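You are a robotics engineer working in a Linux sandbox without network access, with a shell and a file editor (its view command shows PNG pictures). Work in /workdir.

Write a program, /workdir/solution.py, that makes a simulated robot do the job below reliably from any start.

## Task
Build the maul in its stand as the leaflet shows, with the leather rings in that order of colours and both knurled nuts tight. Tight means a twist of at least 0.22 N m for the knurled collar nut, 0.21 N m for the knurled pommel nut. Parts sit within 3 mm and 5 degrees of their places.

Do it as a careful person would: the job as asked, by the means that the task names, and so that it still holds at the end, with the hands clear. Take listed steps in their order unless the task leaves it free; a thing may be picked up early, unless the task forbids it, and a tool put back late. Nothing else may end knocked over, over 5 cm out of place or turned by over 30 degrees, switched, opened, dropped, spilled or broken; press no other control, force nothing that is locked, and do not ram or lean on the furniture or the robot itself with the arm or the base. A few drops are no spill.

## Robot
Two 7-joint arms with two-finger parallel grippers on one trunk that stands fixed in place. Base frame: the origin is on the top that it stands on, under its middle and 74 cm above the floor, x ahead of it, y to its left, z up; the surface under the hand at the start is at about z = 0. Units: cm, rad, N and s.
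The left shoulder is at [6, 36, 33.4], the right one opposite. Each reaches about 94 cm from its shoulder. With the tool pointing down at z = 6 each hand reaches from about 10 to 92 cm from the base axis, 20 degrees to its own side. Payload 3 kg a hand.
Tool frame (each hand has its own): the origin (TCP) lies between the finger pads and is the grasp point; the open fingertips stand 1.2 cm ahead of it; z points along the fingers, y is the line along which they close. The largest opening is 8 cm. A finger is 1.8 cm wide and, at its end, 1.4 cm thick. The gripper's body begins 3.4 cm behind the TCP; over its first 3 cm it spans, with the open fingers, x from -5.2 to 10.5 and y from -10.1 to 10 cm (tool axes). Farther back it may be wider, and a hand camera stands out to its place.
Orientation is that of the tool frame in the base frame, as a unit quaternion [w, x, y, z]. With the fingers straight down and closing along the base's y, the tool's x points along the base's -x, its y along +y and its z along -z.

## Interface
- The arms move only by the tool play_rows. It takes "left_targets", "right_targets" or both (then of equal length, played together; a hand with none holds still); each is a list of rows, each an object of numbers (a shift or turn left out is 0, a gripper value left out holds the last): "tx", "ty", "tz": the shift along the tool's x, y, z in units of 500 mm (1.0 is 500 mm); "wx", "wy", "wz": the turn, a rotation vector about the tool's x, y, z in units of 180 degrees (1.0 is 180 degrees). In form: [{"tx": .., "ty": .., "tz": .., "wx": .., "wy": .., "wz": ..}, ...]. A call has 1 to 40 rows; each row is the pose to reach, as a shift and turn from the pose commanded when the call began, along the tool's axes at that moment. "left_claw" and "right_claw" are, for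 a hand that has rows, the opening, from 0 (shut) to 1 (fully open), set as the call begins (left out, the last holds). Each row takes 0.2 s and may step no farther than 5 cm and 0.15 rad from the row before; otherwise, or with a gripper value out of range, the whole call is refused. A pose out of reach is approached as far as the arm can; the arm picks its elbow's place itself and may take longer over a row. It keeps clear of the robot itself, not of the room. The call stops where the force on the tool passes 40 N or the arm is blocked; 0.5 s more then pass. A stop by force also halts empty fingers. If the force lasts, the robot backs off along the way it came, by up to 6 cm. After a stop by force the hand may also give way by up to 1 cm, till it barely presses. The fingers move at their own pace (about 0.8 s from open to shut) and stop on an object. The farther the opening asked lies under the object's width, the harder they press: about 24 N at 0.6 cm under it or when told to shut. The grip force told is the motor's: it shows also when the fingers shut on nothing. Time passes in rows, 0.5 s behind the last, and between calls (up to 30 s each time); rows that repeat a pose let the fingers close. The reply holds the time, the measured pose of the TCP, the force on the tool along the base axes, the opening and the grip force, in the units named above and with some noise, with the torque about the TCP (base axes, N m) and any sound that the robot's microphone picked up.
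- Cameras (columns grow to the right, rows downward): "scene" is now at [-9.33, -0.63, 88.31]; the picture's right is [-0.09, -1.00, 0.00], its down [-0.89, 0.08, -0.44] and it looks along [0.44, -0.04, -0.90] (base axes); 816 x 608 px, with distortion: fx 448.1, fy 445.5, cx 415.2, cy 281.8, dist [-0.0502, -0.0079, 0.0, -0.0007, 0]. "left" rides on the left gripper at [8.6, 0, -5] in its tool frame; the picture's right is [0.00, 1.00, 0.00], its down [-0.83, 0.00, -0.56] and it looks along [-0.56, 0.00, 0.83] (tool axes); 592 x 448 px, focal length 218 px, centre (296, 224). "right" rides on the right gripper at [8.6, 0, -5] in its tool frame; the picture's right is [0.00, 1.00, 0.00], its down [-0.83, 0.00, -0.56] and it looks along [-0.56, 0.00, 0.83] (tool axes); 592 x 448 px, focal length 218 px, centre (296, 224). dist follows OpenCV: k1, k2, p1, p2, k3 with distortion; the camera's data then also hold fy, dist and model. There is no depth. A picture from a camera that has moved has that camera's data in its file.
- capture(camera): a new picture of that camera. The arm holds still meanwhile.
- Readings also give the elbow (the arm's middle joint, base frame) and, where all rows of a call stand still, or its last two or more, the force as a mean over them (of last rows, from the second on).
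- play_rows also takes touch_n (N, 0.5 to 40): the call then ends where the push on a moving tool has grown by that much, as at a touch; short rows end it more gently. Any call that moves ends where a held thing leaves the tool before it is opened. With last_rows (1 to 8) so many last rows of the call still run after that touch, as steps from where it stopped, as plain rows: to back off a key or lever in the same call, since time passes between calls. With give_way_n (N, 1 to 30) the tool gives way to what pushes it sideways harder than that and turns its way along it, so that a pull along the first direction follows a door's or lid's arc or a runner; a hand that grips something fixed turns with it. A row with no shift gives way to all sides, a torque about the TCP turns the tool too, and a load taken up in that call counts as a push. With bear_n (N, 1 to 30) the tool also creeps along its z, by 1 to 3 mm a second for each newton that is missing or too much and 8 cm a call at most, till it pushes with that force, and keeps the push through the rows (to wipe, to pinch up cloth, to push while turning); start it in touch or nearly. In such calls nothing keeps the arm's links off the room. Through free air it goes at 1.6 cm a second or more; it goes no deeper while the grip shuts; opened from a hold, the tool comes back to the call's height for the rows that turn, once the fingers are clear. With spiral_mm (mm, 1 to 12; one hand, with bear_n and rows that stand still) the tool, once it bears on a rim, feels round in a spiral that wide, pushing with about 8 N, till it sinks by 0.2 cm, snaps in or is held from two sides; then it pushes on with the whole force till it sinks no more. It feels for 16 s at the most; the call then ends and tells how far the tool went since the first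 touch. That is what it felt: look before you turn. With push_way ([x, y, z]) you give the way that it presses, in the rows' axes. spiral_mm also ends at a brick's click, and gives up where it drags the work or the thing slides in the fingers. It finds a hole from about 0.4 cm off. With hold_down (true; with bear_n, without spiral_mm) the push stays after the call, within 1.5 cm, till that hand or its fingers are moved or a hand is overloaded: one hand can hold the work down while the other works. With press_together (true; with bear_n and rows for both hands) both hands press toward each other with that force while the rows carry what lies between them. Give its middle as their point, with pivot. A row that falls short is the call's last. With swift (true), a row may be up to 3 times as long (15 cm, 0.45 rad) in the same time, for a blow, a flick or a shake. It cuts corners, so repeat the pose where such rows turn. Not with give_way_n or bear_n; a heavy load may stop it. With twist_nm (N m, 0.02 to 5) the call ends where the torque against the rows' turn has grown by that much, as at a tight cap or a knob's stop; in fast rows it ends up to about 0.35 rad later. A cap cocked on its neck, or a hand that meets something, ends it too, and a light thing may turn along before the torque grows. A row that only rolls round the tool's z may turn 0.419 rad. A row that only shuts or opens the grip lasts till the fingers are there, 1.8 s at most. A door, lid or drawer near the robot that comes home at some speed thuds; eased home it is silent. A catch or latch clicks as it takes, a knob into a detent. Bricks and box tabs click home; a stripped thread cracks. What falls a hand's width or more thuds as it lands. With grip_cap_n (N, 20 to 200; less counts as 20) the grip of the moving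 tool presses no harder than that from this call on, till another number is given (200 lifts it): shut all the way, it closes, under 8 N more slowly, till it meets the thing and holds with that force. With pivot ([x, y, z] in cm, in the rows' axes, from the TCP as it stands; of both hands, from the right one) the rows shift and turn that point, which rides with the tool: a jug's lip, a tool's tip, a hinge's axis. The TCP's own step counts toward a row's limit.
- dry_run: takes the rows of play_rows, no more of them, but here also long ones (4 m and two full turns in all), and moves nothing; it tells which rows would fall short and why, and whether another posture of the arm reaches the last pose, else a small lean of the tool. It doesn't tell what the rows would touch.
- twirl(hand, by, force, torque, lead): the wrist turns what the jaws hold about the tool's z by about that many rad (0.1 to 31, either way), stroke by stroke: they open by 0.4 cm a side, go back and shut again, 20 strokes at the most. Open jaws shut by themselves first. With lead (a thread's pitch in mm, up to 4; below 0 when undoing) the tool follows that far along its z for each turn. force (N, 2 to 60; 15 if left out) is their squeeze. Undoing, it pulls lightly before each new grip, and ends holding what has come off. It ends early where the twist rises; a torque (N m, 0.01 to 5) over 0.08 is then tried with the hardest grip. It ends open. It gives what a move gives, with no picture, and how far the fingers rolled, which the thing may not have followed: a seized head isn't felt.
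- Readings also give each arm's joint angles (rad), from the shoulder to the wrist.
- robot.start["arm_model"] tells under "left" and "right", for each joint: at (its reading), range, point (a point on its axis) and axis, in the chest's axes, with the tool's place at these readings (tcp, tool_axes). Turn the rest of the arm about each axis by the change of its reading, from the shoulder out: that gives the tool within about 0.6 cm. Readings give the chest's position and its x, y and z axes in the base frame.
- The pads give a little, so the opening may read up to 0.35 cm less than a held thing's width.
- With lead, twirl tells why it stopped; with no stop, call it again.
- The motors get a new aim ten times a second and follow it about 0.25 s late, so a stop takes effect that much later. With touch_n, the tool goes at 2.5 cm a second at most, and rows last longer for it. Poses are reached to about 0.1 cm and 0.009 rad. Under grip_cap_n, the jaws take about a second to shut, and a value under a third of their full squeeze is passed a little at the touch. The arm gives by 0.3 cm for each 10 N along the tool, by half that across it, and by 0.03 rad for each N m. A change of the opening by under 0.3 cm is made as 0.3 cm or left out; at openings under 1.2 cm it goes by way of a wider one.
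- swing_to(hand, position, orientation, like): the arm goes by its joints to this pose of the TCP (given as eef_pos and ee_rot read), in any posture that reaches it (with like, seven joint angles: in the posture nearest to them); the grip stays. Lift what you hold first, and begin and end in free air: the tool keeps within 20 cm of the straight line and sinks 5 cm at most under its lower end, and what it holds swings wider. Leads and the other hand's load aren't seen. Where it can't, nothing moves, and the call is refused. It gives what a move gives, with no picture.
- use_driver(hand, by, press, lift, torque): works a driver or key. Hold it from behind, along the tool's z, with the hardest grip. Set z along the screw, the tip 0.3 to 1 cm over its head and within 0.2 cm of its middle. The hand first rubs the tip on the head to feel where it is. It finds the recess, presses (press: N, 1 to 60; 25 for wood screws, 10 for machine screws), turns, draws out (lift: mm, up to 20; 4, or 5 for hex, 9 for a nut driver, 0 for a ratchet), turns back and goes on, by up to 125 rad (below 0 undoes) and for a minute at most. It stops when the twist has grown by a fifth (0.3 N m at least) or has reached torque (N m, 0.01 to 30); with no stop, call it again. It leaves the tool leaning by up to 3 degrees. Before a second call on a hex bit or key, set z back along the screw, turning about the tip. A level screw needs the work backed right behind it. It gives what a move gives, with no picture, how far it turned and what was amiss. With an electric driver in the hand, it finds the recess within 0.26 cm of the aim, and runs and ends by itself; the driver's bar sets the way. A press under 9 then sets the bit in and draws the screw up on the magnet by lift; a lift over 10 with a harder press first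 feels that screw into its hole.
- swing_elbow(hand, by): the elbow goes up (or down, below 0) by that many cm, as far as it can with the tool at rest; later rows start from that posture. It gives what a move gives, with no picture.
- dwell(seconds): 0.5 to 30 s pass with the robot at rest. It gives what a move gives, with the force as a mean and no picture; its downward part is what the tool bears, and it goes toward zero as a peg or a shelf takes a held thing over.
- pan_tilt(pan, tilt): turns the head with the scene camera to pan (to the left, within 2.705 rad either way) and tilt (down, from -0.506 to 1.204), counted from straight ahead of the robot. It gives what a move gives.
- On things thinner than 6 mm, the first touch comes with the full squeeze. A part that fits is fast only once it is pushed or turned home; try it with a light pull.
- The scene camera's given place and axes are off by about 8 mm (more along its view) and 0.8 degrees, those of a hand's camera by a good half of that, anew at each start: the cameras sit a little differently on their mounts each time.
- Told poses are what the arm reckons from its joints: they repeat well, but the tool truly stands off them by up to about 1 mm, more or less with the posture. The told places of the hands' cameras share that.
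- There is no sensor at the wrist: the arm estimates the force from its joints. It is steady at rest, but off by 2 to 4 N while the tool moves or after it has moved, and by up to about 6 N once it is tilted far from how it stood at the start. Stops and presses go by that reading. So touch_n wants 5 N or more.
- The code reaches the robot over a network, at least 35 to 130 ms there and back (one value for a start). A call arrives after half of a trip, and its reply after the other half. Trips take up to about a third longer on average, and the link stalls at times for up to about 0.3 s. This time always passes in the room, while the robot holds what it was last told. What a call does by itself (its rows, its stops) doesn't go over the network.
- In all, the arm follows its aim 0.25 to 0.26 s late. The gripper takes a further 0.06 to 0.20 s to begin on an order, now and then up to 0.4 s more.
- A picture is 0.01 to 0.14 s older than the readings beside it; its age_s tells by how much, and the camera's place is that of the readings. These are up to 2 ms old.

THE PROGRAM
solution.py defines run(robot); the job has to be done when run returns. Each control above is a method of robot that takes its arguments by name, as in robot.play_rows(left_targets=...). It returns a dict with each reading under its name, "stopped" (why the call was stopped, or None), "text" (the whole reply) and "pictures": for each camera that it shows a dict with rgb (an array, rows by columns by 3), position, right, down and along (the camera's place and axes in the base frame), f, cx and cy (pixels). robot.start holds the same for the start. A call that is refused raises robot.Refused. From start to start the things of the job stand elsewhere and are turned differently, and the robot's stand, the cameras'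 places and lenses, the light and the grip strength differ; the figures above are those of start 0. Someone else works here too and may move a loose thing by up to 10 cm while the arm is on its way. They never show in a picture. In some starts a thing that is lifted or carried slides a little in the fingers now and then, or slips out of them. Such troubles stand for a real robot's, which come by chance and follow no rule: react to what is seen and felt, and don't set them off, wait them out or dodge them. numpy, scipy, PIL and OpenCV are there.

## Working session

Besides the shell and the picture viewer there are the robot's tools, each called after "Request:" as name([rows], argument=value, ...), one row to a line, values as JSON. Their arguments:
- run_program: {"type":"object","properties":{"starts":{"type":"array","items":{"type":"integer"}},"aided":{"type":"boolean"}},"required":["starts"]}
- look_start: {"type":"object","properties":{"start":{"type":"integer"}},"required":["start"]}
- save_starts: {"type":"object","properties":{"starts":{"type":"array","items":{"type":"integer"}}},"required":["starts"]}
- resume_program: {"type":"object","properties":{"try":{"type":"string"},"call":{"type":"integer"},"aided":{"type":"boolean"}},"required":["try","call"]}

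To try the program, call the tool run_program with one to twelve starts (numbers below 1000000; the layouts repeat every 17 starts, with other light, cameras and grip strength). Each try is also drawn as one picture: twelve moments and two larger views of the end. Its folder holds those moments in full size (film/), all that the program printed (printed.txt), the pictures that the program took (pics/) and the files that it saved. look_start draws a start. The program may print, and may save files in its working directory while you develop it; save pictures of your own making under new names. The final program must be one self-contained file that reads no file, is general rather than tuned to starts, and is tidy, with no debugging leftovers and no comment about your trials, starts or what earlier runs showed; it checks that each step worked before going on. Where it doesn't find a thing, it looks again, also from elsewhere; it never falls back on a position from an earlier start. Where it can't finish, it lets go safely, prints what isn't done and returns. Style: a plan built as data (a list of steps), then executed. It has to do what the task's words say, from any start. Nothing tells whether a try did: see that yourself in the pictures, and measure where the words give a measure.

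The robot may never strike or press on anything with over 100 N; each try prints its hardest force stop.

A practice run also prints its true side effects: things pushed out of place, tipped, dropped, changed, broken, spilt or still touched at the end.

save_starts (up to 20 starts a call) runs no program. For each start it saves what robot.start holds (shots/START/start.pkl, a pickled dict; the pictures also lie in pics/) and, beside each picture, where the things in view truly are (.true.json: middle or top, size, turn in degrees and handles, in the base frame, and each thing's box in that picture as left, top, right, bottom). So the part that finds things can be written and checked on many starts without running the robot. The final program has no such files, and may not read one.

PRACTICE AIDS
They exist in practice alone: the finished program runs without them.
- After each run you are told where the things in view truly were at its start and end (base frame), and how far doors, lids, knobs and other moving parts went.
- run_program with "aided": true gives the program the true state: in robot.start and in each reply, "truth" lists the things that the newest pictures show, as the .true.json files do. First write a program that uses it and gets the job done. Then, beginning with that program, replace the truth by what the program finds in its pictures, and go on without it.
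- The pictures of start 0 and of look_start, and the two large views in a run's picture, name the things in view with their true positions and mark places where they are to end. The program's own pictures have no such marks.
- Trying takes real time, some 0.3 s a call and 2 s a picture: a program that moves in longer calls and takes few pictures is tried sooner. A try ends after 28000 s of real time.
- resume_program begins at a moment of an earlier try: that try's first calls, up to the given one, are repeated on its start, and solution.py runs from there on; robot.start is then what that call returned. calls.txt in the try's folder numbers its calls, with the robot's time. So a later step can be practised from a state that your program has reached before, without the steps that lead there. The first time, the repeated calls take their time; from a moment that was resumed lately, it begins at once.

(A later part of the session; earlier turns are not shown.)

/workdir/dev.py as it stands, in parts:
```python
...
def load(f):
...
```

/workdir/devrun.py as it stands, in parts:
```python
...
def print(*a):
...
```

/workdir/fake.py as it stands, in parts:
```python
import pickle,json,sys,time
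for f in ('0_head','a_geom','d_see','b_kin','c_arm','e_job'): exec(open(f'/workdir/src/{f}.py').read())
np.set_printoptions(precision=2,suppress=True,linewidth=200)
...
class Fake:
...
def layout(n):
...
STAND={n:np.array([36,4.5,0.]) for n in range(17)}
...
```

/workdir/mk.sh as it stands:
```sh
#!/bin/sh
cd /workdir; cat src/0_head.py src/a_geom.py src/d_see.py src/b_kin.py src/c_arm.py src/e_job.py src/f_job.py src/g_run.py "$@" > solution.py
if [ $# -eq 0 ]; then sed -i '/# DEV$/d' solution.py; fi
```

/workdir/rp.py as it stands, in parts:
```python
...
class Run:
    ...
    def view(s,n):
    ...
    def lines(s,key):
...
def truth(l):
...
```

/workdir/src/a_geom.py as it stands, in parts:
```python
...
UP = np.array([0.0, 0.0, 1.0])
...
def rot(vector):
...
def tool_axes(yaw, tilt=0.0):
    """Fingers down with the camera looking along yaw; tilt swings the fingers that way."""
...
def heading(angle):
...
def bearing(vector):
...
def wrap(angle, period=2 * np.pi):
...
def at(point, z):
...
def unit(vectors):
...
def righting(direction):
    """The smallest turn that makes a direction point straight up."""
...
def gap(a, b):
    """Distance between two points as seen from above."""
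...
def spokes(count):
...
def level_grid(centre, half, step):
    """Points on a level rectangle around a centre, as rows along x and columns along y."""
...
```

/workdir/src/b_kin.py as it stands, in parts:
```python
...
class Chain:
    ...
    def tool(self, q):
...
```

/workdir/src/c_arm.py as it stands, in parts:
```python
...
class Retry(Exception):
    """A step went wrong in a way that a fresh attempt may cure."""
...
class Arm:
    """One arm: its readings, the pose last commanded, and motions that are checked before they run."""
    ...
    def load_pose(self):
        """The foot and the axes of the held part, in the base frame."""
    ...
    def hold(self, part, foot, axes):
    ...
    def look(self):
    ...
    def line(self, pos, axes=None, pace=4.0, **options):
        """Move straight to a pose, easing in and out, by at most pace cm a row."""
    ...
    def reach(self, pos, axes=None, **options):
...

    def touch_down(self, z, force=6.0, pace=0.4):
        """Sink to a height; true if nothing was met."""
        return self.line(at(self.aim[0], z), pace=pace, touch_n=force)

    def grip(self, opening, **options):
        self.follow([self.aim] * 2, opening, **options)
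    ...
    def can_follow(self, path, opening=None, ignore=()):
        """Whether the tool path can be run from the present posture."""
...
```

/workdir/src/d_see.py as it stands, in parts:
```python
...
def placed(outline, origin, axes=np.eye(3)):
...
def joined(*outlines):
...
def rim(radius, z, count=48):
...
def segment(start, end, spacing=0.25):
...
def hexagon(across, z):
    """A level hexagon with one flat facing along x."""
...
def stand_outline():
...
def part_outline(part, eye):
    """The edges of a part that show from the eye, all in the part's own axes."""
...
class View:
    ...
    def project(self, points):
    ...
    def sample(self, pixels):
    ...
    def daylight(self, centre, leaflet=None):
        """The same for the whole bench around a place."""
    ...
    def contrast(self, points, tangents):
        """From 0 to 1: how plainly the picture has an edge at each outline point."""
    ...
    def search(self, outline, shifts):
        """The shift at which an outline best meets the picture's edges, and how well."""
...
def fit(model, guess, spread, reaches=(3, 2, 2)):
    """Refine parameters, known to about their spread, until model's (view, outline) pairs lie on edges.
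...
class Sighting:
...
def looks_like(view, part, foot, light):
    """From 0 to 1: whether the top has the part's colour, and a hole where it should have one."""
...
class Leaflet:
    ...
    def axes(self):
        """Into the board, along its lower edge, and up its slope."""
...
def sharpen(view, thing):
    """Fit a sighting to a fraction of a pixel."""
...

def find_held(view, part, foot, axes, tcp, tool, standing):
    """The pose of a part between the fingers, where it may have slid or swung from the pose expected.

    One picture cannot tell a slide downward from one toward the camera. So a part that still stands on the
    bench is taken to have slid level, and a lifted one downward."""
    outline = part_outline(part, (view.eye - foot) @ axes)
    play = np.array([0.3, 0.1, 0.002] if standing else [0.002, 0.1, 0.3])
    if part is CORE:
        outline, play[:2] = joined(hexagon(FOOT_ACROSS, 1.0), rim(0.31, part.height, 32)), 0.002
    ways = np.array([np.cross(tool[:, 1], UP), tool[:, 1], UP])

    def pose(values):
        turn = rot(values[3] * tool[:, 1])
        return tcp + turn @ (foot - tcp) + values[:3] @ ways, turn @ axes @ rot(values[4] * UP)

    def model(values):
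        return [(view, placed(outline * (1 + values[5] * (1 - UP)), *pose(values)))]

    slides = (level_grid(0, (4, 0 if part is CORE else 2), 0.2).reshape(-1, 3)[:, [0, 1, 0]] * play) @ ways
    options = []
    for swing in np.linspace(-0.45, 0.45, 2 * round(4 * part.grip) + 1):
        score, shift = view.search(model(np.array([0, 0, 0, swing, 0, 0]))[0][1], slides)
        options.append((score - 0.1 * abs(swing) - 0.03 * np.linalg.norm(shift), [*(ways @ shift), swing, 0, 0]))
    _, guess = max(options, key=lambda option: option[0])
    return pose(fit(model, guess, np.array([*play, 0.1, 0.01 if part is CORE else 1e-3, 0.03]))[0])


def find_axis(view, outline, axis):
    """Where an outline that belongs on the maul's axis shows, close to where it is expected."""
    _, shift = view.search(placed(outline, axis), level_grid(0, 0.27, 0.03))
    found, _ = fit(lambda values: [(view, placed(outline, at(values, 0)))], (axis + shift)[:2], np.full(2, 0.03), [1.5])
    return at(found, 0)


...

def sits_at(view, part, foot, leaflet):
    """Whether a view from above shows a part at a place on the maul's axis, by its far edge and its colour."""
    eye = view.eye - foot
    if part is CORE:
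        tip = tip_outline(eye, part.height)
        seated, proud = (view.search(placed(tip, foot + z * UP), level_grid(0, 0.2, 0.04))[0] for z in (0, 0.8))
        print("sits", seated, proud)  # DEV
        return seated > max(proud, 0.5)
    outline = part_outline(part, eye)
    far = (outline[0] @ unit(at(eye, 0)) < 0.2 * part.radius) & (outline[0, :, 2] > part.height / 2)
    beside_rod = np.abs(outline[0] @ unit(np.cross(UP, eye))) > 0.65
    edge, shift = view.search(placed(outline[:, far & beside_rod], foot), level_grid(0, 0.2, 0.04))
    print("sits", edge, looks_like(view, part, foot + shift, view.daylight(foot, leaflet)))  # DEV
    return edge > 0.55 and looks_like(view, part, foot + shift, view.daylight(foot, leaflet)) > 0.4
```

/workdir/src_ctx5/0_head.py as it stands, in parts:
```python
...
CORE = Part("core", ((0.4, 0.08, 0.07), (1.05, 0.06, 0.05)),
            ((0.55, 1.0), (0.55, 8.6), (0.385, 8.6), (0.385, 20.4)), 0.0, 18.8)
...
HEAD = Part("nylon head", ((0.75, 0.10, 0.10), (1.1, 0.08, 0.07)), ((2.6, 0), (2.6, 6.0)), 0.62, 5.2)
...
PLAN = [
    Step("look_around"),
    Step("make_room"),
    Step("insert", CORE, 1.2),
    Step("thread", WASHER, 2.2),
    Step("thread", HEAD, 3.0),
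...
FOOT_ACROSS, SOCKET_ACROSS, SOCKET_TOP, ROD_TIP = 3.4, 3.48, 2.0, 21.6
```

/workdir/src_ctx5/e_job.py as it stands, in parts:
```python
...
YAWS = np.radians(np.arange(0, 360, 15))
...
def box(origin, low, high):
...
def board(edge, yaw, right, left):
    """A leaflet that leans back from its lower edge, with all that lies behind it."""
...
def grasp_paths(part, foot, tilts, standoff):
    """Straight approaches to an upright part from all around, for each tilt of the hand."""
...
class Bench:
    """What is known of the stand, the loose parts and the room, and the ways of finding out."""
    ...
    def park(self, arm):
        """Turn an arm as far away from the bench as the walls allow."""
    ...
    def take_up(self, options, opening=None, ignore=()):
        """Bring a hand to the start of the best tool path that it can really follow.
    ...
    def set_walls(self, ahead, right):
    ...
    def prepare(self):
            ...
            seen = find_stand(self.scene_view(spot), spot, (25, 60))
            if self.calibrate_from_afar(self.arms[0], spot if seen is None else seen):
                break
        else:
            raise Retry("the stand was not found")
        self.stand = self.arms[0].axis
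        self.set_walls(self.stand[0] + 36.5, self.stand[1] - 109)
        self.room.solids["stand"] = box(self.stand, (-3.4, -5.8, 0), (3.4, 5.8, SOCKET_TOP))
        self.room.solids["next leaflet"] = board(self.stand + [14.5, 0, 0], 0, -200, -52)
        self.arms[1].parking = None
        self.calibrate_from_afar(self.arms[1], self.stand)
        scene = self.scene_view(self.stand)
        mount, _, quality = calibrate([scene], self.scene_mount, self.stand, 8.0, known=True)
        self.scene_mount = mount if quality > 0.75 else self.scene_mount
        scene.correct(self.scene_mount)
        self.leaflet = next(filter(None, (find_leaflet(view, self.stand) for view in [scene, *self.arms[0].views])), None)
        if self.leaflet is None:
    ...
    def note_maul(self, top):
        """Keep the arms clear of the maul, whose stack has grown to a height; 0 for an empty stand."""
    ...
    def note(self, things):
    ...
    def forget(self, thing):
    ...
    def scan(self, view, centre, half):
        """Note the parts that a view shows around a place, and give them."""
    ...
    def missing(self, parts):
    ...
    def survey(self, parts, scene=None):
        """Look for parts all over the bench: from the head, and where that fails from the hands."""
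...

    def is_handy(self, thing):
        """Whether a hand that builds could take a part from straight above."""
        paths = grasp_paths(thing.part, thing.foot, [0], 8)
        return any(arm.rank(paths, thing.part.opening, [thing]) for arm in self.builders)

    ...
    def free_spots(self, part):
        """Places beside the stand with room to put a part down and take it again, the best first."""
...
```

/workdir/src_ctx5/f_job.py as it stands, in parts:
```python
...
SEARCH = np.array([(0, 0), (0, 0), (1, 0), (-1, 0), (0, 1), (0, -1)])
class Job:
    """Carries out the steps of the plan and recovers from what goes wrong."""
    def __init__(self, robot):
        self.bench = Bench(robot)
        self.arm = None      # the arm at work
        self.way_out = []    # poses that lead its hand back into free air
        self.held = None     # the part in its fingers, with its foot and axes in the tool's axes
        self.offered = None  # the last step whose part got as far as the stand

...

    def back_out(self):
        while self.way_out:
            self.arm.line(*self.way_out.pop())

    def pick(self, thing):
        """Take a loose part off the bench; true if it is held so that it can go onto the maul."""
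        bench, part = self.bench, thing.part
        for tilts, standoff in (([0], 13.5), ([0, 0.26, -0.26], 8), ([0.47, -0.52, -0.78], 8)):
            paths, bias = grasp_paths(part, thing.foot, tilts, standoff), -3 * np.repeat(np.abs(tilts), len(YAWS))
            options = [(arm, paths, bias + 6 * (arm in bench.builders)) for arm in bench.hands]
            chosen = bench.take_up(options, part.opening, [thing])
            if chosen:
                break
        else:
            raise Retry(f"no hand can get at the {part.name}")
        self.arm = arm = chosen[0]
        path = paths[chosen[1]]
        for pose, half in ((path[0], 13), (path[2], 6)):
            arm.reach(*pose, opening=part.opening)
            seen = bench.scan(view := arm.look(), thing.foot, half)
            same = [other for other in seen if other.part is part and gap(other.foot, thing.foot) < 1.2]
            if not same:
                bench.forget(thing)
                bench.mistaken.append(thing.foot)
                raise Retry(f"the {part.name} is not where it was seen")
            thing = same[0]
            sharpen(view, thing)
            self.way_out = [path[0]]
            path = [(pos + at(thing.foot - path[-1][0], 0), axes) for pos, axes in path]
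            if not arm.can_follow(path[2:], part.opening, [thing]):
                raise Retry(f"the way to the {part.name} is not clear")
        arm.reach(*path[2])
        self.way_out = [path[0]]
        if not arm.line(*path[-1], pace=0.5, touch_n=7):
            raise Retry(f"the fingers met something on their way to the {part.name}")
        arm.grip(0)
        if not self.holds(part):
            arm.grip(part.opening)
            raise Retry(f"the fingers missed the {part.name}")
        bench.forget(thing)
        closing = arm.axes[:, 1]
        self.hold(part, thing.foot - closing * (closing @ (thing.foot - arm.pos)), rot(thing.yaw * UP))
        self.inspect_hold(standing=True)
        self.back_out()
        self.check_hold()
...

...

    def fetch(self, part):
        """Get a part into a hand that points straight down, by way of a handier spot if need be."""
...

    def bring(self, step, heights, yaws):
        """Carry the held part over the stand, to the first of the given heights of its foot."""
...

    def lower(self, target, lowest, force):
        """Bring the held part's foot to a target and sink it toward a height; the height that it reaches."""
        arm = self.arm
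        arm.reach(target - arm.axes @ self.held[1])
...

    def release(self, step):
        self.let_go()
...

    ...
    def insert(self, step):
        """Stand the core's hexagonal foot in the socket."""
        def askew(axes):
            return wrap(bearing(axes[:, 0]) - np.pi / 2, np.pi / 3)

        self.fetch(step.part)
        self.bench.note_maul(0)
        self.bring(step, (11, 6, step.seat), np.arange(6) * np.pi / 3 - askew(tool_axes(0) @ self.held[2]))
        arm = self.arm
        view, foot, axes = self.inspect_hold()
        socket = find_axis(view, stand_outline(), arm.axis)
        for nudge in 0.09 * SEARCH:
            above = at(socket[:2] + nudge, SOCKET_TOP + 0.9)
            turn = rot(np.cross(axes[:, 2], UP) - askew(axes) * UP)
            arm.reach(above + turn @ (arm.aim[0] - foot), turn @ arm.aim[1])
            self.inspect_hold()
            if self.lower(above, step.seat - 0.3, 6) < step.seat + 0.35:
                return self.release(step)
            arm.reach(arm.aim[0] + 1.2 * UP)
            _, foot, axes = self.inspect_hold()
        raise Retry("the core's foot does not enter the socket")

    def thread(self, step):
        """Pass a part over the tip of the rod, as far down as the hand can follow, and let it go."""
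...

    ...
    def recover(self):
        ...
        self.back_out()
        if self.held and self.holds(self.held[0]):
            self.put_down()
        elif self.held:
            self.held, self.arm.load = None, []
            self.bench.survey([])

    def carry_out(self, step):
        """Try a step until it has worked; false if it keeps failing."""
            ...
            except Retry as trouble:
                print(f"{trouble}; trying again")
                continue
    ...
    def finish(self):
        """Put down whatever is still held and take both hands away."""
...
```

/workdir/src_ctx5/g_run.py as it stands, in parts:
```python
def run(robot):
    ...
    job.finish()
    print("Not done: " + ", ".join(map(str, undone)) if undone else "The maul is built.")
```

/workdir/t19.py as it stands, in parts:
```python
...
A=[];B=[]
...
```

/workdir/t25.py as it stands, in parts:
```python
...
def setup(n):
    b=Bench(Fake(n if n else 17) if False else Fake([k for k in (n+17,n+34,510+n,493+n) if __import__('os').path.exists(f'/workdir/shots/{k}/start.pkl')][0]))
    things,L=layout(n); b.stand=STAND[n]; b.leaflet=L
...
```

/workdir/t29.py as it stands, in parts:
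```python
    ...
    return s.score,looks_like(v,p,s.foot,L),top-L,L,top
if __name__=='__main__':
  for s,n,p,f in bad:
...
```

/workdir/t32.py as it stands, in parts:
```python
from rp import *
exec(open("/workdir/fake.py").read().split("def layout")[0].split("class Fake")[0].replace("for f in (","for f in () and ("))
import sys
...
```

View /workdir/v/a.png

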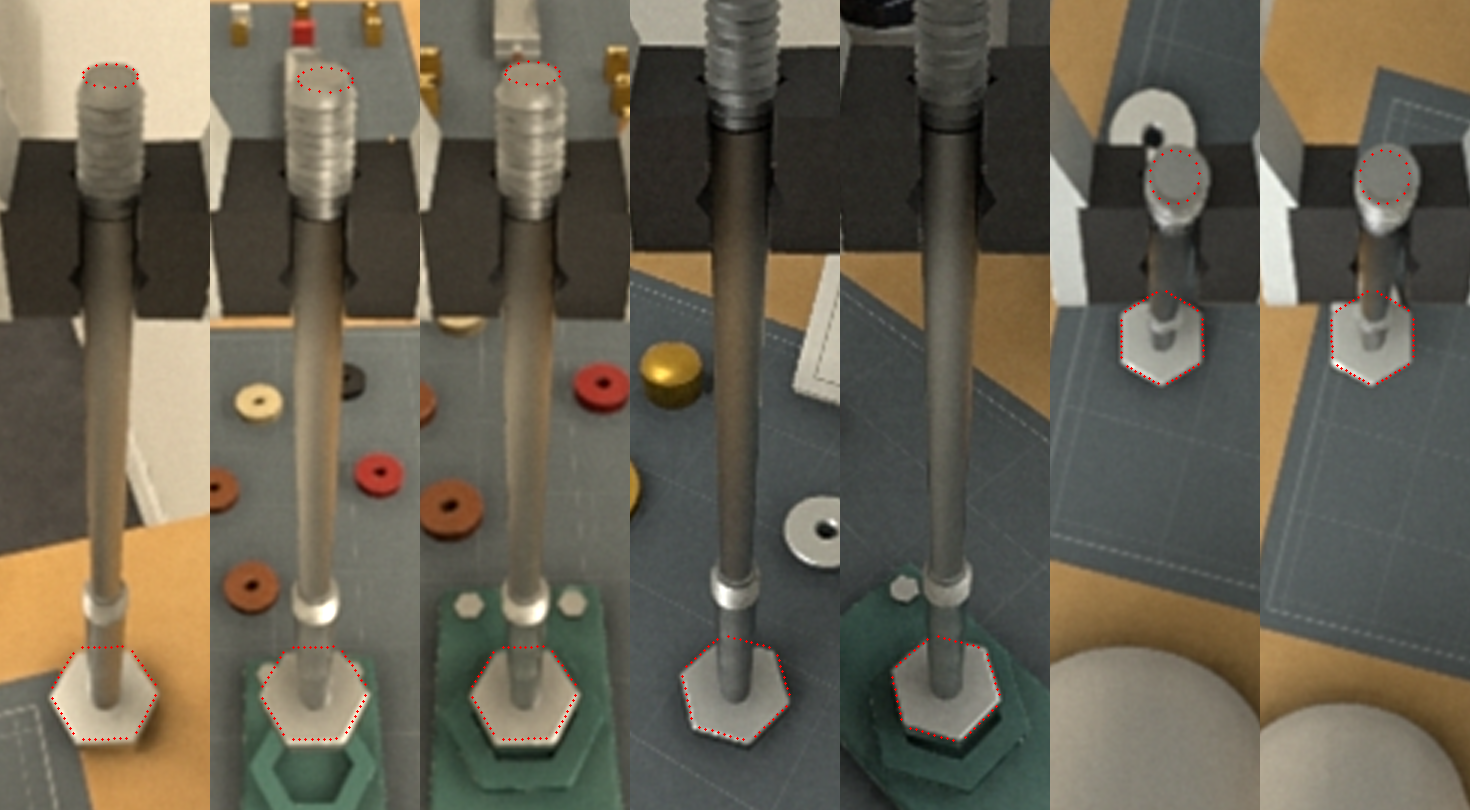

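```bash
cd /workdir; python3 - <<'E'
def sub(f,a,b,n=1):
    s=open(f).read(); assert s.count(a)>=1,(f,a); assert n==0 or s.count(a)==n,(f,a,s.count(a)); open(f,'w').write(s.replace(a,b))
d='src/d_see.py'
sub(d,'''    slides = (level_grid(0, (4, 0 if part is CORE else 2), 0.2).reshape(-1, 3)[:, [0, 1, 0]] * play) @ ways
''','''    shares = level_grid([0 if standing else -2, 0, 0], (2.4, 0 if part is CORE else 2), 0.2).reshape(-1, 3)
    slides = (shares[:, [0, 1, 0]] * play) @ ways
''')
E
cat > t36.py <<'E'
from rp import *
import sys
def nums(s): return np.array([float(x) for x in re.findall(r'-?\d+\.?\d*',s)])
for s in (51,53,54,55,56,60,61,62,63,65,66,67):
    r=Run(f'043_start{s}'); prev=None; o=f'{s}'
    for n,l in r.lines('find_held core'):
        v=r.view(n); a=nums(l.split('TRUE')[0]); T=truth(l); st=abs(a[2])<0.05
        if st:
            f,B=find_held(v,CORE,a[:3],rot(np.radians(a[8])*UP),v.tcp,v.tool,st); prev=(f-v.tcp)@v.tool,v.tool.T@B; continue
        foot=v.tcp+v.tool@prev[0]; A=v.tool@prev[1]; o+=f' | {n}'
        for dz,sw in ((0,0),(0.35,0),(0.7,0),(0.3,0.15)):
            R=rot(sw*v.tool[:,1])
            f,B=find_held(v,CORE,v.tcp+R@(foot+dz*UP-v.tcp),R@A,v.tcp,v.tool,st)
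            o+=f" {f[2]+10.2*B[2,2]-T[0][2]:.2f}/{np.degrees(np.arccos(min(B[2,2],1))):.1f}"
    print(o)
E
python3 t36.py
```

```text
51 | 94 -0.47/0.5 0.04/0.1 0.04/0.1 -0.46/0.5 | 96 -0.17/0.4 0.05/0.7 0.05/0.7 -0.47/0.3
53 | 83 0.19/0.4 0.20/0.4 0.22/0.4 0.20/0.4
54 | 90 0.11/0.2 0.33/0.4 0.28/0.4 0.34/0.4 | 92 -0.47/0.9 0.03/0.3 0.03/0.3 0.03/0.3
55 | 107 0.11/0.2 0.11/0.3 0.11/0.3 0.11/0.3 | 109 0.09/0.3 0.09/0.3 0.09/0.3 0.09/0.3
56 | 109 0.09/0.1 0.09/0.1 0.09/0.1 0.09/0.1 | 111 0.11/0.4 0.11/0.4 0.11/0.4 0.11/0.4
60 | 88 0.00/0.4 0.00/0.4 0.00/0.4 0.00/0.4 | 90 0.03/0.2 0.04/0.2 0.04/0.2 0.04/0.2
61 | 82 0.01/0.1 0.01/0.1 0.01/0.1 0.01/0.1 | 84 0.00/0.5 0.00/0.5 0.01/0.5 0.00/0.5
62 | 133 0.05/0.2 0.05/0.2 0.05/0.2 0.05/0.2 | 135 0.12/1.0 0.12/1.0 0.12/1.0 0.12/1.0
63 | 106 0.07/0.1 0.07/0.1 -0.56/0.8 0.07/0.1 | 108 0.02/0.1 0.02/0.1 0.02/0.1 0.02/0.1
65 | 86 0.15/0.3 0.15/0.3 0.15/0.3 0.15/0.3 | 114 0.04/0.3 0.04/0.3 0.04/0.3 0.04/0.3 | 116 0.00/0.8 0.00/0.8 0.01/0.8 0.00/0.8
66 | 83 -0.36/0.2 0.30/0.7 0.67/1.1 -0.36/0.2 | 85 -0.36/0.6 0.09/0.1 0.09/0.1 -0.36/0.6
67 | 118 0.14/0.1 0.15/0.1 0.15/0.1 0.15/0.1 | 140 0.06/0.4 0.06/0.4 0.06/0.4 0.06/0.4 | 142 0.16/0.6 0.35/0.8 0.60/1.1 0.35/0.8
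```

```bash
cd /workdir; cat > t37.py <<'E'
from rp import *
def nums(s): return np.array([float(x) for x in re.findall(r'-?\d+\.?\d*',s)])
dz=np.arange(-1.0,0.41,0.04)
def prof(v,foot,A,out): return np.array([v.contrast(*placed(out,foot+d*UP,A)).mean() for d in dz])
rows=[]
for s in (51,53,54,55,56,60,61,62,63,65,66,67):
    r=Run(f'043_start{s}'); prev=None
    for n,l in r.lines('find_held core'):
        v=r.view(n); a=nums(l.split('TRUE')[0]); st=abs(a[2])<0.05
        if st: prev=(a[:3]-v.tcp)@v.tool,v.tool.T@rot(np.radians(a[8])*UP)
        foot=v.tcp+v.tool@prev[0]; A=v.tool@prev[1]
        eye=(v.eye-foot)@A; ah=spokes(32)@unit(at(eye,0))
        far=rim(.31,20.4,32)[:,ah<-0.3]
        # colour step: inside the tip vs just beyond it
        p=prof(v,foot,A,far)
        side=np.cross(UP,unit(at(eye,0)))
        cols=[]
        for z in np.arange(19.2,21.2,0.02):
            P=foot+(np.array([-0.6,-0.52,-.25,0,.25,.52,.6])[:,None]*side+z*UP)@A.T
            cols.append(v.sample(v.project(P)))
        rows.append(np.repeat(np.array(cols)[::-1],4,1)); rows.append(np.zeros((100,3,3)))
        i=p.argmax(); far2=np.where(abs(dz-dz[i])>0.2,p,0)
        print(s,n,'S' if st else ' ',f'{dz[i]:.2f} {p[i]:.2f}   2nd {dz[far2.argmax()]:.2f} {far2.max():.2f}')
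E
python3 t37.py | paste - - - | cut -c1-170
```

```text
51 90 S 0.08 0.83   2nd -0.52 0.57	51 94   0.08 0.63   2nd -0.36 0.53	51 96   -0.48 0.54   2nd 0.12 0.53
53 81 S 0.32 0.55   2nd 0.12 0.34	53 83   0.28 0.62   2nd 0.08 0.19	54 86 S 0.08 0.69   2nd -0.44 0.43
54 90   0.08 0.75   2nd -0.40 0.57	54 92   0.08 0.77   2nd -0.44 0.53	55 103 S 0.12 0.78   2nd -0.12 0.55
55 107   0.12 0.79   2nd -0.40 0.47	55 109   0.12 0.77   2nd -0.84 0.46	56 105 S 0.12 0.86   2nd -0.76 0.71
56 109   0.32 0.70   2nd -0.32 0.69	56 111   0.36 0.98   2nd 0.12 0.81	60 84 S 0.08 0.78   2nd 0.40 0.57
60 88   0.08 0.80   2nd -0.88 0.57	60 90   0.08 0.81   2nd -0.96 0.54	61 78 S 0.08 0.70   2nd -0.40 0.61
61 82   0.08 0.87   2nd -0.48 0.62	61 84   0.08 0.85   2nd -0.40 0.52	62 129 S 0.08 0.68   2nd 0.28 0.67
62 133   0.08 0.92   2nd -0.44 0.69	62 135   0.08 0.91   2nd -0.44 0.66	63 102 S 0.08 0.89   2nd -0.56 0.63
63 106   0.08 0.88   2nd -0.56 0.83	63 108   0.08 0.90   2nd -0.56 0.76	65 84 S 0.20 0.61   2nd 0.40 0.31
65 86   0.20 0.58   2nd 0.40 0.25	65 110 S 0.08 0.88   2nd 0.36 0.67	65 114   0.04 0.79   2nd -0.40 0.67
65 116   0.04 0.72   2nd -0.40 0.70	66 79 S 0.08 0.68   2nd -0.36 0.53	66 83   -0.36 0.54   2nd 0.12 0.53
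66 85   0.12 0.70   2nd -0.36 0.57	67 116 S -0.52 0.41   2nd -0.84 0.36	67 118   -0.52 0.42   2nd 0.12 0.42
67 136 S 0.12 0.77   2nd -0.28 0.64	67 140   0.12 0.73   2nd -0.88 0.56	67 142   0.36 0.68   2nd -0.60 0.68
```

```bash
cd /workdir; cat > t37.py <<'E'
from rp import *
def nums(s): return np.array([float(x) for x in re.findall(r'-?\d+\.?\d*',s)])
dz=np.arange(-1.0,0.41,0.04)
def prof(v,foot,A,out): return np.array([v.contrast(*placed(out,foot+d*UP,A)).mean() for d in dz])
for s in (51,53,54,55,56,60,61,62,63,65,66,67):
    r=Run(f'043_start{s}'); prev=None
    for n,l in r.lines('find_held core'):
        v=r.view(n); a=nums(l.split('TRUE')[0]); st=abs(a[2])<0.05
        if st: prev=(a[:3]-v.tcp)@v.tool,v.tool.T@rot(np.radians(a[8])*UP)
        foot=v.tcp+v.tool@prev[0]; A=v.tool@prev[1]
        eye=(v.eye-foot)@A; tw=unit(at(eye,0)); ah=spokes(32)@tw; side=0.4*np.cross(UP,tw)
        far=rim(.31,20.5,32)[:,ah<-0.3]
        sides=lambda a,b:joined(*(segment(s*side+a*UP,s*side+b*UP,0.06) for s in (-1,1)))
        best=max((v.contrast(*placed(sides(19.3,20.2),foot+y*v.tool[:,1],A)).mean(),y) for y in np.arange(-.15,.16,.02))[1]
        foot=foot+best*v.tool[:,1]
        p=prof(v,foot,A,far)+prof(v,foot,A,sides(19.8,20.3))-prof(v,foot,A,sides(20.5,21.0))
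        i=p.argmax(); far2=np.where(abs(dz-dz[i])>0.2,p,0)
        print(s,n,'S' if st else ' ',f'{dz[i]:.2f} {p[i]:.2f}   2nd {dz[far2.argmax()]:.2f} {far2.max():.2f}')
E
python3 t37.py | paste - - - | cut -c1-170
```

```text
51 90 S 0.00 1.59   2nd -0.20 0.97	51 94   0.00 1.08   2nd -0.44 1.04	51 96   0.00 1.13   2nd -0.44 0.98
53 81 S 0.36 0.92   2nd 0.16 0.87	53 83   0.20 1.08   2nd 0.40 0.76	54 86 S 0.00 1.15   2nd -0.44 0.81
54 90   -0.04 1.09   2nd -0.52 0.91	54 92   0.00 1.06   2nd -0.52 0.68	55 103 S 0.00 1.34   2nd -0.20 1.07
55 107   0.04 1.36   2nd -0.24 0.78	55 109   0.04 1.42   2nd 0.24 0.80	56 105 S 0.00 1.53   2nd 0.24 1.19
56 109   0.00 1.37   2nd 0.24 1.29	56 111   0.00 1.55   2nd 0.24 1.42	60 84 S -0.04 1.13   2nd 0.32 1.03
60 88   -0.04 1.43   2nd 0.36 0.94	60 90   -0.04 1.05   2nd -0.52 0.88	61 78 S 0.00 1.08   2nd -0.48 1.03
61 82   0.00 1.81   2nd -0.24 1.21	61 84   0.00 1.48   2nd -0.24 1.06	62 129 S -0.04 1.36   2nd 0.16 1.08
62 133   -0.04 1.69   2nd -0.28 1.16	62 135   0.00 1.57   2nd -0.28 1.01	63 102 S -0.04 1.58   2nd -0.24 0.86
63 106   -0.04 1.44   2nd -0.24 0.96	63 108   -0.04 1.60   2nd 0.16 0.93	65 84 S 0.16 1.53   2nd 0.36 0.88
65 86   0.16 1.49   2nd 0.36 0.89	65 110 S -0.04 1.52   2nd 0.24 1.15	65 114   -0.04 1.32   2nd -0.52 1.27
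65 116   -0.04 1.37   2nd -0.52 1.15	66 79 S 0.00 1.61   2nd -0.44 0.86	66 83   0.00 1.18   2nd 0.20 0.83
66 85   0.00 1.29   2nd -0.44 0.77	67 116 S 0.00 1.39   2nd 0.20 0.82	67 118   0.00 1.34   2nd 0.24 0.98
67 136 S 0.00 1.43   2nd -0.36 1.10	67 140   0.00 1.29   2nd -0.36 0.71	67 142   0.00 0.87   2nd -0.36 0.74
```

```bash
cd /workdir; python3 - <<'E'
def sub(f,a,b,n=1):
    s=open(f).read(); assert s.count(a)>=1,(f,a); assert n==0 or s.count(a)==n,(f,a,s.count(a)); open(f,'w').write(s.replace(a,b))
d='src/d_see.py'
s=open(d).read()
a=s.index('def find_held('); b=s.index('def find_axis(')
s=s[:a]+'''def find_core_shift(view, foot, axes, shifts):
    """At which shift along its axis the core's tip shows, and how plainly: its sides end there, in an arc."""
    toward = unit(at((view.eye - foot) @ axes, 0))
    side, top = 0.4 * np.cross(UP, toward), CORE.height + 0.1
    arc = rim(0.31, top, 32)[:, spokes(32) @ toward < -0.3]
    below, above = (joined(*(segment(s * side + z * UP, s * side + (z + 0.5) * UP, 0.06) for s in (-1, 1)))
                    for z in (top - 0.7, top))
    moves = (shifts[:, None, None] * UP + np.linspace(-0.4, 0.4, 17)[:, None] * side)[:, :, None] @ axes.T
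    scores = sum(sign * view.contrast(points + moves, tangents).mean(-1)
                 for sign, (points, tangents) in zip((1, 1, -1), (placed(o, foot, axes) for o in (arc, below, above))))
    scores = scores.max(1) - 0.2 * np.abs(shifts)
    return shifts[scores.argmax()], scores.max()


def find_held(view, part, foot, axes, tcp, tool, standing):
    """The pose of a part between the fingers, where it may have slid or swung from the pose expected.

    One picture cannot tell a slide downward from one toward the camera. So a part that still stands on the
    bench is taken to have slid level, and a lifted one downward."""
    if part is CORE:
        outline, play = hexagon(FOOT_ACROSS, 1.0), np.full(3, 0.002)
        if not standing:
            foot = foot + find_core_shift(view, foot, axes, np.arange(-1.2, 0.01, 0.04))[0] * axes[:, 2]
    else:
        outline = part_outline(part, (view.eye - foot) @ axes)
        play = np.array([0.3, 0.1, 0.002] if standing else [0.002, 0.1, 0.3])
    ways = np.array([np.cross(tool[:, 1], UP), tool[:, 1], UP])

    def pose(values):
        turn = rot(values[3] * tool[:, 1])
        return tcp + turn @ (foot - tcp) + values[:3] @ ways, turn @ axes @ rot(values[4] * UP)

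    def model(values):
        return [(view, placed(outline * (1 + values[5] * (1 - UP)), *pose(values)))]

    shares = level_grid([0 if standing else -2, 0, 0], 0 if part is CORE else (2.4, 2), 0.2).reshape(-1, 3)
    slides = (shares[:, [0, 1, 0]] * play) @ ways
    options = []
    for swing in np.linspace(-0.45, 0.45, 2 * round(4 * part.grip) + 1):
        score, shift = view.search(model(np.array([0, 0, 0, swing, 0, 0]))[0][1], slides)
        options.append((score - 0.1 * abs(swing) - 0.03 * np.linalg.norm(shift), [*(ways @ shift), swing, 0, 0]))
    _, guess = max(options, key=lambda option: option[0])
    spread = np.array([*np.maximum(play, [0, 0.03, 0]), 0.1, 0.01 if part is CORE else 1e-3, 0.03])
    return pose(fit(model, guess, spread)[0])


'''+s[b:]
a=s.index('def sits_at(')
s=s[:a]+'''def sits_at(view, part, foot, leaflet):
    """Whether a view from above shows a part at a place on the maul's axis, by its far edge and its colour."""
    if part is CORE:
        shift, score = find_core_shift(view, foot, np.eye(3), np.arange(-0.2, 1.0, 0.04))
        print("sits", shift, score)  # DEV
        return shift < 0.45 and score > 0.6
    eye = view.eye - foot
    outline = part_outline(part, eye)
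    far = (outline[0] @ unit(at(eye, 0)) < 0.2 * part.radius) & (outline[0, :, 2] > part.height / 2)
    beside_rod = np.abs(outline[0] @ unit(np.cross(UP, eye))) > 0.65
    edge, shift = view.search(placed(outline[:, far & beside_rod], foot), level_grid(0, 0.2, 0.04))
    colour = looks_like(view, part, foot + shift, view.daylight(foot, leaflet))
    print("sits", edge, colour)  # DEV
    return edge > 0.55 and colour > 0.4
'''
open(d,'w').write(s)
E
python3 t36.py; cat > t38.py <<'E'
from rp import *
for s in (51,54,55,56,60,61,62,63,65,66,67):
    r=Run(f'043_start{s}')
    for n,l in r.lines('sits_at core'):
        v=r.view(n); A=np.arange(-0.2,1.0,0.04)
        print(s,*[np.array(find_core_shift(v,at(v.axis+o,z),np.eye(3),A)) for z,o in ((1.2,0),(0.4,0),(1.2,np.array([1.5,1.5,0])),(1.2,np.array([-1.5,1.5,0])))])
E
python3 t38.py
```

```text
51 | 94 -0.07/0.1 -0.08/0.1 -0.09/0.1 -0.09/0.1 | 96 -0.06/0.5 -0.07/0.5 -0.04/0.5 -0.08/0.5
53 | 83 -0.04/0.1 0.23/0.1 0.22/0.1 0.18/0.1
54 | 90 -0.02/0.1 0.01/0.1 -0.00/0.1 -0.04/0.1 | 92 -0.05/0.4 -0.06/0.4 -0.07/0.4 -0.07/0.4
55 | 107 -0.01/0.4 0.02/0.4 0.01/0.4 -0.03/0.4 | 109 -0.04/0.2 -0.01/0.2 -0.02/0.2 -0.06/0.2
56 | 109 -0.02/0.3 -0.03/0.3 0.20/0.0 0.20/0.0 | 111 0.00/0.2 0.27/0.6 0.26/0.5 0.22/0.5
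60 | 88 -0.10/0.5 -0.11/0.5 -0.08/0.4 -0.12/0.5 | 90 -0.07/0.1 -0.04/0.1 -0.05/0.1 -0.09/0.1
61 | 82 -0.09/0.2 -0.10/0.2 -0.11/0.2 -0.15/0.2 | 84 -0.09/0.3 -0.10/0.3 -0.11/0.3 -0.15/0.2
62 | 133 -0.07/0.3 -0.04/0.3 -0.05/0.3 -0.09/0.4 | 135 0.05/0.9 0.04/0.9 0.03/0.8 -0.01/0.8
63 | 106 -0.04/0.1 -0.01/0.1 -0.02/0.1 -0.06/0.1 | 108 -0.10/0.1 -0.07/0.1 -0.08/0.1 -0.12/0.1
65 | 86 0.00/0.2 0.15/0.1 0.18/0.1 -0.26/0.2 | 114 -0.06/0.3 -0.07/0.3 -0.08/0.3 -0.60/0.8 | 116 -0.10/0.6 -0.11/0.6 -0.56/0.1 -0.12/0.6
66 | 83 -0.01/0.3 0.02/0.4 0.01/0.3 -0.03/0.3 | 85 -0.01/0.2 -0.02/0.2 0.01/0.2 -0.03/0.2
67 | 118 0.03/0.1 0.02/0.1 0.05/0.1 -0.11/0.1 | 140 -0.05/0.5 -0.06/0.5 0.57/0.3 -0.07/0.6 | 142 0.00/0.4 -0.01/0.4 0.62/1.1 0.02/0.4
51 [0.   1.55] [0.8  1.39] [0.12 0.4 ] [-0.04  0.33]
54 [0.   1.49] [0.8  1.33] [0.56 0.56] [-0.2   0.93]
55 [0.   1.38] [0.8  1.22] [0.28 0.66] [0.   0.06]
56 [-0.08  1.71] [0.72 1.58] [-0.16  0.32] [0.68 0.55]
60 [0.   1.29] [0.8  1.13] [-0.16  0.41] [0.24 0.19]
61 [-0.12  1.21] [0.68 1.1 ] [0.68 0.8 ] [-0.2   0.16]
62 [-0.04  1.65] [0.72 1.51] [0.   0.08] [0.52 0.12]
63 [0.   1.28] [0.76 1.12] [0.08 0.8 ] [-0.08  0.52]
65 [-0.08  1.48] [0.72 1.35] [0.16 0.8 ] [0.92 0.51]
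66 [0.04 1.51] [0.84 1.35] [0.64 0.29] [0.96 0.13]
67 [0.   1.53] [0.8  1.37] [0.4  0.59] [0.8  0.26]
```

```bash
cd /workdir; python3 - <<'E'
def sub(f,a,b,n=1):
    s=open(f).read(); assert s.count(a)>=1,(f,a); assert n==0 or s.count(a)==n,(f,a,s.count(a)); open(f,'w').write(s.replace(a,b))
sub('src/d_see.py','score > 0.6\n','score > 0.9\n')
f='src/f_job.py'
s=open(f).read()
a=s.index('        self.held = None     #'); b=s.index('    def back_out(')
s=s[:a]+'''        self.gripped = None  # its load as it lay in the fingers when they had just shut
        self.offered = None  # the last step whose part got as far as the stand

    # Holding a part

    def holds(self, part):
        """Whether the fingers stand as far apart as the part is wide."""
        width = 2 * part.profile[-1 if part is CORE else 0][0]
        return -0.35 < self.arm.width - width < 0.2

    def check_hold(self):
        if not self.holds(self.gripped.part):
            raise Retry(f"the {self.gripped.part.name} has slipped out of the fingers")

    def inspect_hold(self, standing=False):
        """Look how the held part lies in the fingers now; gives the view."""
        arm, part = self.arm, self.gripped.part
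        view = arm.look()
        self.check_hold()
        arm.load = self.gripped
        arm.hold(part, *find_held(view, part, *arm.load_pose, arm.pos, arm.axes, standing))
        return view

    def stand_upright(self, target, twist=0.0):
        """Bring the held part's foot to a target, with the part plumb and twisted about its axis."""
        arm, (foot, axes) = self.arm, self.arm.load_pose
        turn = rot(twist * UP) @ righting(axes[:, 2])
        arm.reach(target + turn @ (arm.aim[0] - foot), turn @ arm.aim[1])

    def lower(self, target, lowest, force):
        """Bring the held part's foot to a target and sink it till it meets something; the height it reaches."""
        arm = self.arm
        arm.reach(target - arm.axes @ arm.load.foot)
        arm.line(arm.aim[0] + (lowest - target[2]) * UP, pace=0.4, touch_n=force)
        self.check_hold()
        return arm.load_pose[0][2]

    def let_go(self):
        self.arm.grip(self.arm.load.part.opening)
        self.arm.load = None

'''+s[b:]
a=s.index('    def pick('); b=s.index('    def fetch(')
s=s[:a]+'''    def pick(self, thing):
        """Take a loose part off the bench; true if it is held so that it can go onto the maul."""
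        bench, part = self.bench, thing.part
        self.arm, path = arm, path = bench.approach(thing)
        for pose, half in ((path[0], 13), (path[2], 6)):
            arm.reach(*pose, opening=part.opening)
            thing = bench.confirm(arm.look(), thing, half)
            self.way_out = [path[0]]
            path = [(pos + at(thing.foot - path[-1][0], 0), axes) for pos, axes in path]
            if not arm.can_follow(path[2:], part.opening, [thing]):
                raise Retry(f"the way to the {part.name} is not clear")
        arm.reach(*path[2])
        self.way_out = [path[0]]
        if not arm.line(*path[-1], pace=0.5, touch_n=7):
            raise Retry(f"the fingers met something on their way to the {part.name}")
        arm.grip(0)
        if not self.holds(part):
            arm.grip(part.opening)
            raise Retry(f"the fingers missed the {part.name}")
        bench.forget(thing)
        closing = arm.axes[:, 1]
        arm.hold(part, thing.foot - closing * (closing @ (thing.foot - arm.pos)), rot(thing.yaw * UP))
        self.gripped = arm.load
        self.inspect_hold(standing=True)
        self.gripped = arm.load
        self.back_out()
        self.check_hold()
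        return arm.axes[2, 2] < -0.99 and arm in bench.builders

    def put_down(self):
        """Set the held part down on a free spot, from where it can be taken afresh."""
        arm, bench, part = self.arm, self.bench, self.gripped.part
        self.inspect_hold()
        upright = righting(arm.load_pose[1][:, 2]) @ arm.axes
        ends = [(spot, rot(yaw * UP) @ upright) for spot in bench.free_spots(part) for yaw in YAWS[::2]]
        paths = [[(at(spot, z) - axes @ arm.load.foot, axes) for z in (12, 6, 0.2)] for spot, axes in ends]
        chosen = paths and bench.take_up([(arm, paths, -0.1 * (np.arange(len(paths)) // 12))], part.opening)
        if not chosen:
            raise Retry(f"there is no place to put the {part.name} down")
        self.way_out, spot = [arm.aim], ends[chosen[1]][0]
        self.inspect_hold()
        self.stand_upright(at(spot, 2))
        if self.lower(at(spot, 2), -0.9, 6) < -0.6:
            raise Retry(f"the {part.name} has not met the bench")
        thing = Sighting(part, at(arm.load_pose[0], 0), 1.0)
        self.let_go()
        bench.note(bench.loose + [thing])
        self.back_out()
        return thing

'''+s[b:]
a=s.index('''    def lower(self, target, lowest, force):
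        """Bring the held part's foot to a target and sink it toward'''); b=s.index('    def release(')
s=s[:a]+s[b:]
a=s.index('''        def askew(axes):'''); b=s.index('    def thread(')
s=s[:a]+'''        def askew(axes):
            return wrap(bearing(axes[:, 0]) - np.pi / 2, np.pi / 3)

        self.fetch(step.part)
        arm = self.arm
        self.bench.note_maul(0)
        self.bring(step, (11, 6, step.seat), np.arange(6) * np.pi / 3 - askew(tool_axes(0) @ arm.load.axes))
        socket = find_axis(self.inspect_hold(), stand_outline(), arm.axis)
        for nudge in 0.09 * SEARCH:
            above = at(socket[:2] + nudge, SOCKET_TOP + 0.9)
            self.stand_upright(above, -askew(arm.load_pose[1]))
            self.inspect_hold()
            if self.lower(above, step.seat - 0.3, 6) < step.seat + 0.35:
                return self.release(step)
            arm.reach(arm.aim[0] + 1.2 * UP)
            self.inspect_hold()
        raise Retry("the core's foot does not enter the socket")

'''+s[b:]
open(f,'w').write(s)
sub(f,'''            view, foot, axes = self.inspect_hold()
''','''            view, (foot, axes) = self.inspect_hold(), arm.load_pose
''')
sub(f,'''        if self.held and self.holds(self.held[0]):
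            self.put_down()
        elif self.held:
            self.held, self.arm.load = None, []
            self.bench.survey([])
''','''        if self.arm and self.arm.load:
            if self.holds(self.gripped.part):
                self.put_down()
            else:
                self.arm.load = None
                self.bench.survey([])
''')
sub('src/c_arm.py','''    def touch_down(self, z, force=6.0, pace=0.4):
        """Sink to a height; true if nothing was met."""
        return self.line(at(self.aim[0], z), pace=pace, touch_n=force)

''','')
e='src/e_job.py'
sub(e,'''    def is_handy(self''','''    def confirm(self, view, thing, half):
        """A part's exact place as a close view shows it; its neighbours are noted anew."""
        for seen in self.scan(view, thing.foot, half):
            if seen.part is thing.part and gap(seen.foot, thing.foot) < 1.2:
                sharpen(view, seen)
                return seen
        self.forget(thing)
        self.mistaken.append(thing.foot)
        raise Retry(f"the {thing.part.name} is not where it was seen")

    def approach(self, thing):
        """Bring a hand, as upright as can be, to the start of a way to grasp a part; the arm and that way."""
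        part = thing.part
        steep = [-0.78, 0.7, -1.0] if part is HEAD else [-0.78]
        for tilts, standoff in (([0], 13.5), ([0, 0.26, -0.26], 8), ([0.47, -0.52], 8), (steep, 8)):
            paths, bias = grasp_paths(part, thing.foot, tilts, standoff), -3 * np.repeat(np.abs(tilts), len(YAWS))
            options = [(arm, paths, bias + 6 * (arm in self.builders)) for arm in self.hands]
            chosen = self.take_up(options, part.opening, [thing])
            if chosen:
                return chosen[0], paths[chosen[1]]
        raise Retry(f"no hand can get at the {part.name}")

    def is_handy(self''')
E
cat > sim.py <<'E'
"""kinematic stand-in for the whole plan: true vision, no physics"""
exec(open('/workdir/fake.py').read())
for f in ('f_job','g_run'): exec(open(f'/workdir/src/{f}.py').read())
import os
_p=print; LOG=[]
def print(*a):
    if isinstance(a[0],str) and ('trying' in a[0] or 'Not done' in a[0]): LOG.append(a[0].replace('; trying again','')[:70])
class V: eye=np.array([0,0,50.])
Arm.look=lambda s:V
find_held=lambda v,p,f,A,*a:(f,A)
find_axis=lambda v,o,ax:ax
sits_at=lambda *a:True
GAP=[0]
def find_gap(v,n,s):
    GAP[0]^=1; return 0.2*GAP[0]
Job.holds=lambda s,p:True
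Bench.confirm=lambda s,v,t,h:t
Bench.survey=lambda s,*a:None
Arm.moment=property(lambda s:np.array([0,0,0.5*(s.width<1)]))
Fake.twirl=lambda s,**a:dict(s.r,stopped='twist',text='')
_lower=Job.lower
def lower(s,t,low,f):
    h=_lower(s,t,0 if low<0 else low,f); return h
Job.lower=lower
_app=Bench.approach
def app(s,t):
    arm,path=_app(s,t); tl=np.arccos(np.clip(-path[0][1][2,2],-1,1))
    if tl>0.1 or arm not in s.builders: LOG.append(f'<{t.part.name[:5]} {t.foot[:2].round()} {arm.name[0]} {tl:.1f}>')
    return arm,path
Bench.approach=app
def make(n,things=None,L=None,stand=None):
    job=Job(Fake([k for k in (n+17,n+34,510+n,493+n) if os.path.exists(f'/workdir/shots/{k}/start.pkl')][0])); b=job.bench
    T,L0=layout(n); things=things or T; L=L or L0
    def prep():
        b.stand=STAND[n] if stand is None else stand; b.leaflet=L
        b.set_walls(b.stand[0]+36.5,b.stand[1]-109)
        b.room.solids["stand"]=box(b.stand,(-3.4,-5.8,0),(3.4,5.8,2)); b.room.solids["next leaflet"]=board(b.stand+[14.5,0,0],0,-200,-52)
        b.room.solids["leaflet"]=board(L.edge,L.yaw,-22,22)
        for a in b.arms: a.axis=b.stand; a.reach(at(a.pos,36))
        b.room.solids["u"]=box((0,0),(-10,-200,0),(200,200,22))
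        for a in b.arms: b.park(a)
        del b.room.solids['u']; b.note(things)
        for arm in b.arms[::-1]:
            if b.take_up([(arm,[[(at(arm.axis+2*heading(y),z),tool_axes(y)) for z in (28,21,14,8)] for y in YAWS],0)]): b.builders.append(arm)
    b.prepare=prep
    return job
def go(job,name):
    LOG.clear(); t=time.process_time()
    for st in PLAN:
        if st.adds_part and job.bench.missing([st.part]): LOG.append('?'+st.part.name[:5]); job.bench.wanted.remove(st.part); continue
        if not job.carry_out(st):
            LOG.append(f'FAIL {st} '+str([x.foot[:2].round(1) for x in job.bench.loose if x.part is st.part])); job.arm and setattr(job.arm,'load',None)
    job.finish()
    out=[]
    for l in LOG:
        if out and out[-1][0]==l: out[-1][1]+=1
        else: out.append([l,1])
    _p(name,''.join(a.name[0] for a in job.bench.builders),f'{time.process_time()-t:.0f}s',*[l+(f' x{k}' if k>1 else '') for l,k in out],sep=' | ',flush=True)
if __name__=='__main__':
    for n in map(int,sys.argv[1:]): go(make(n),n)
E
export OMP_NUM_THREADS=1 OPENBLAS_NUM_THREADS=1; (python3 sim.py 0 1 2 3 4 5 6 7 8 > v/s1.txt 2>&1 &  python3 sim.py 9 10 11 12 13 14 15 16 > v/s2.txt 2>&1; wait); cat v/s1.txt v/s2.txt | cut -c1-420
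```

```text
0 | rl | 12s | <brown [ 19. -28.] l 0.5>
1 | rl | 11s | <red l [ 10. -22.] l 0.5>
2 | rl | 37s | <core [27. 40.] r 0.5> | <colla [16. 23.] r 0.3> | <butt  [34. 42.] l 0.3>
3 | rl | 10s
4 | rl | 10s
5 | rl | 13s
6 | rl | 13s
7 | rl | 14s
8 | rl | 17s
9 | rl | 50s | <brass [18. 25.] r 0.3> | <nylon [22. 38.] r 0.8> | no hand can get at the brown leather ring x8 | FAIL thread (brown leather ring) [array([ -1.1, -16.6]), array([ 36. , -12.6]), array([ 26.3, -23.5])] | no hand can get at the brown leather ring x8 | FAIL thread (brown leather ring) [array([ -1.1, -16.6]), array([ 36. , -12.6]), array([ 26.3, -23.5])]
10 | rl | 18s | <nylon [14. 26.] l 1.0> | <black [12. -7.] l 0.3>
11 | rl | 27s | <brown [37. 19.] r 0.3> | <cream [18. 28.] r 0.5>
12 | rl | 12s | <pomme [22. 42.] r 0.5>
13 | rl | 13s | <pomme [48. 10.] l 0.3>
14 | rl | 41s | <core [24. 37.] l 0.8> | <black [ 51. -19.] l 0.3> | no hand can get at the red leather ring x8 | FAIL thread (red leather ring) [array([9.3, 2.2])]
15 | rl | 21s | <pomme [24. 39.] r 0.3>
16 | l | 26s | <brown [27. 40.] r 0.3> | there is no place to put the brown leather ring down x8 | FAIL make room [] | <core [25. 53.] l 0.3> | <nylon [11. 64.] l 0.3> | no hand can get at the brown leather ring x2 | <red l [19. 48.] l 0.8> | <brown [30. 28.] r 0.0> | there is no place to put the brown leather ring down x8 | FAIL thread (brown leather ring) [] | ?brown | <black [14. 19.] r 0.0> | there is no place to
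```

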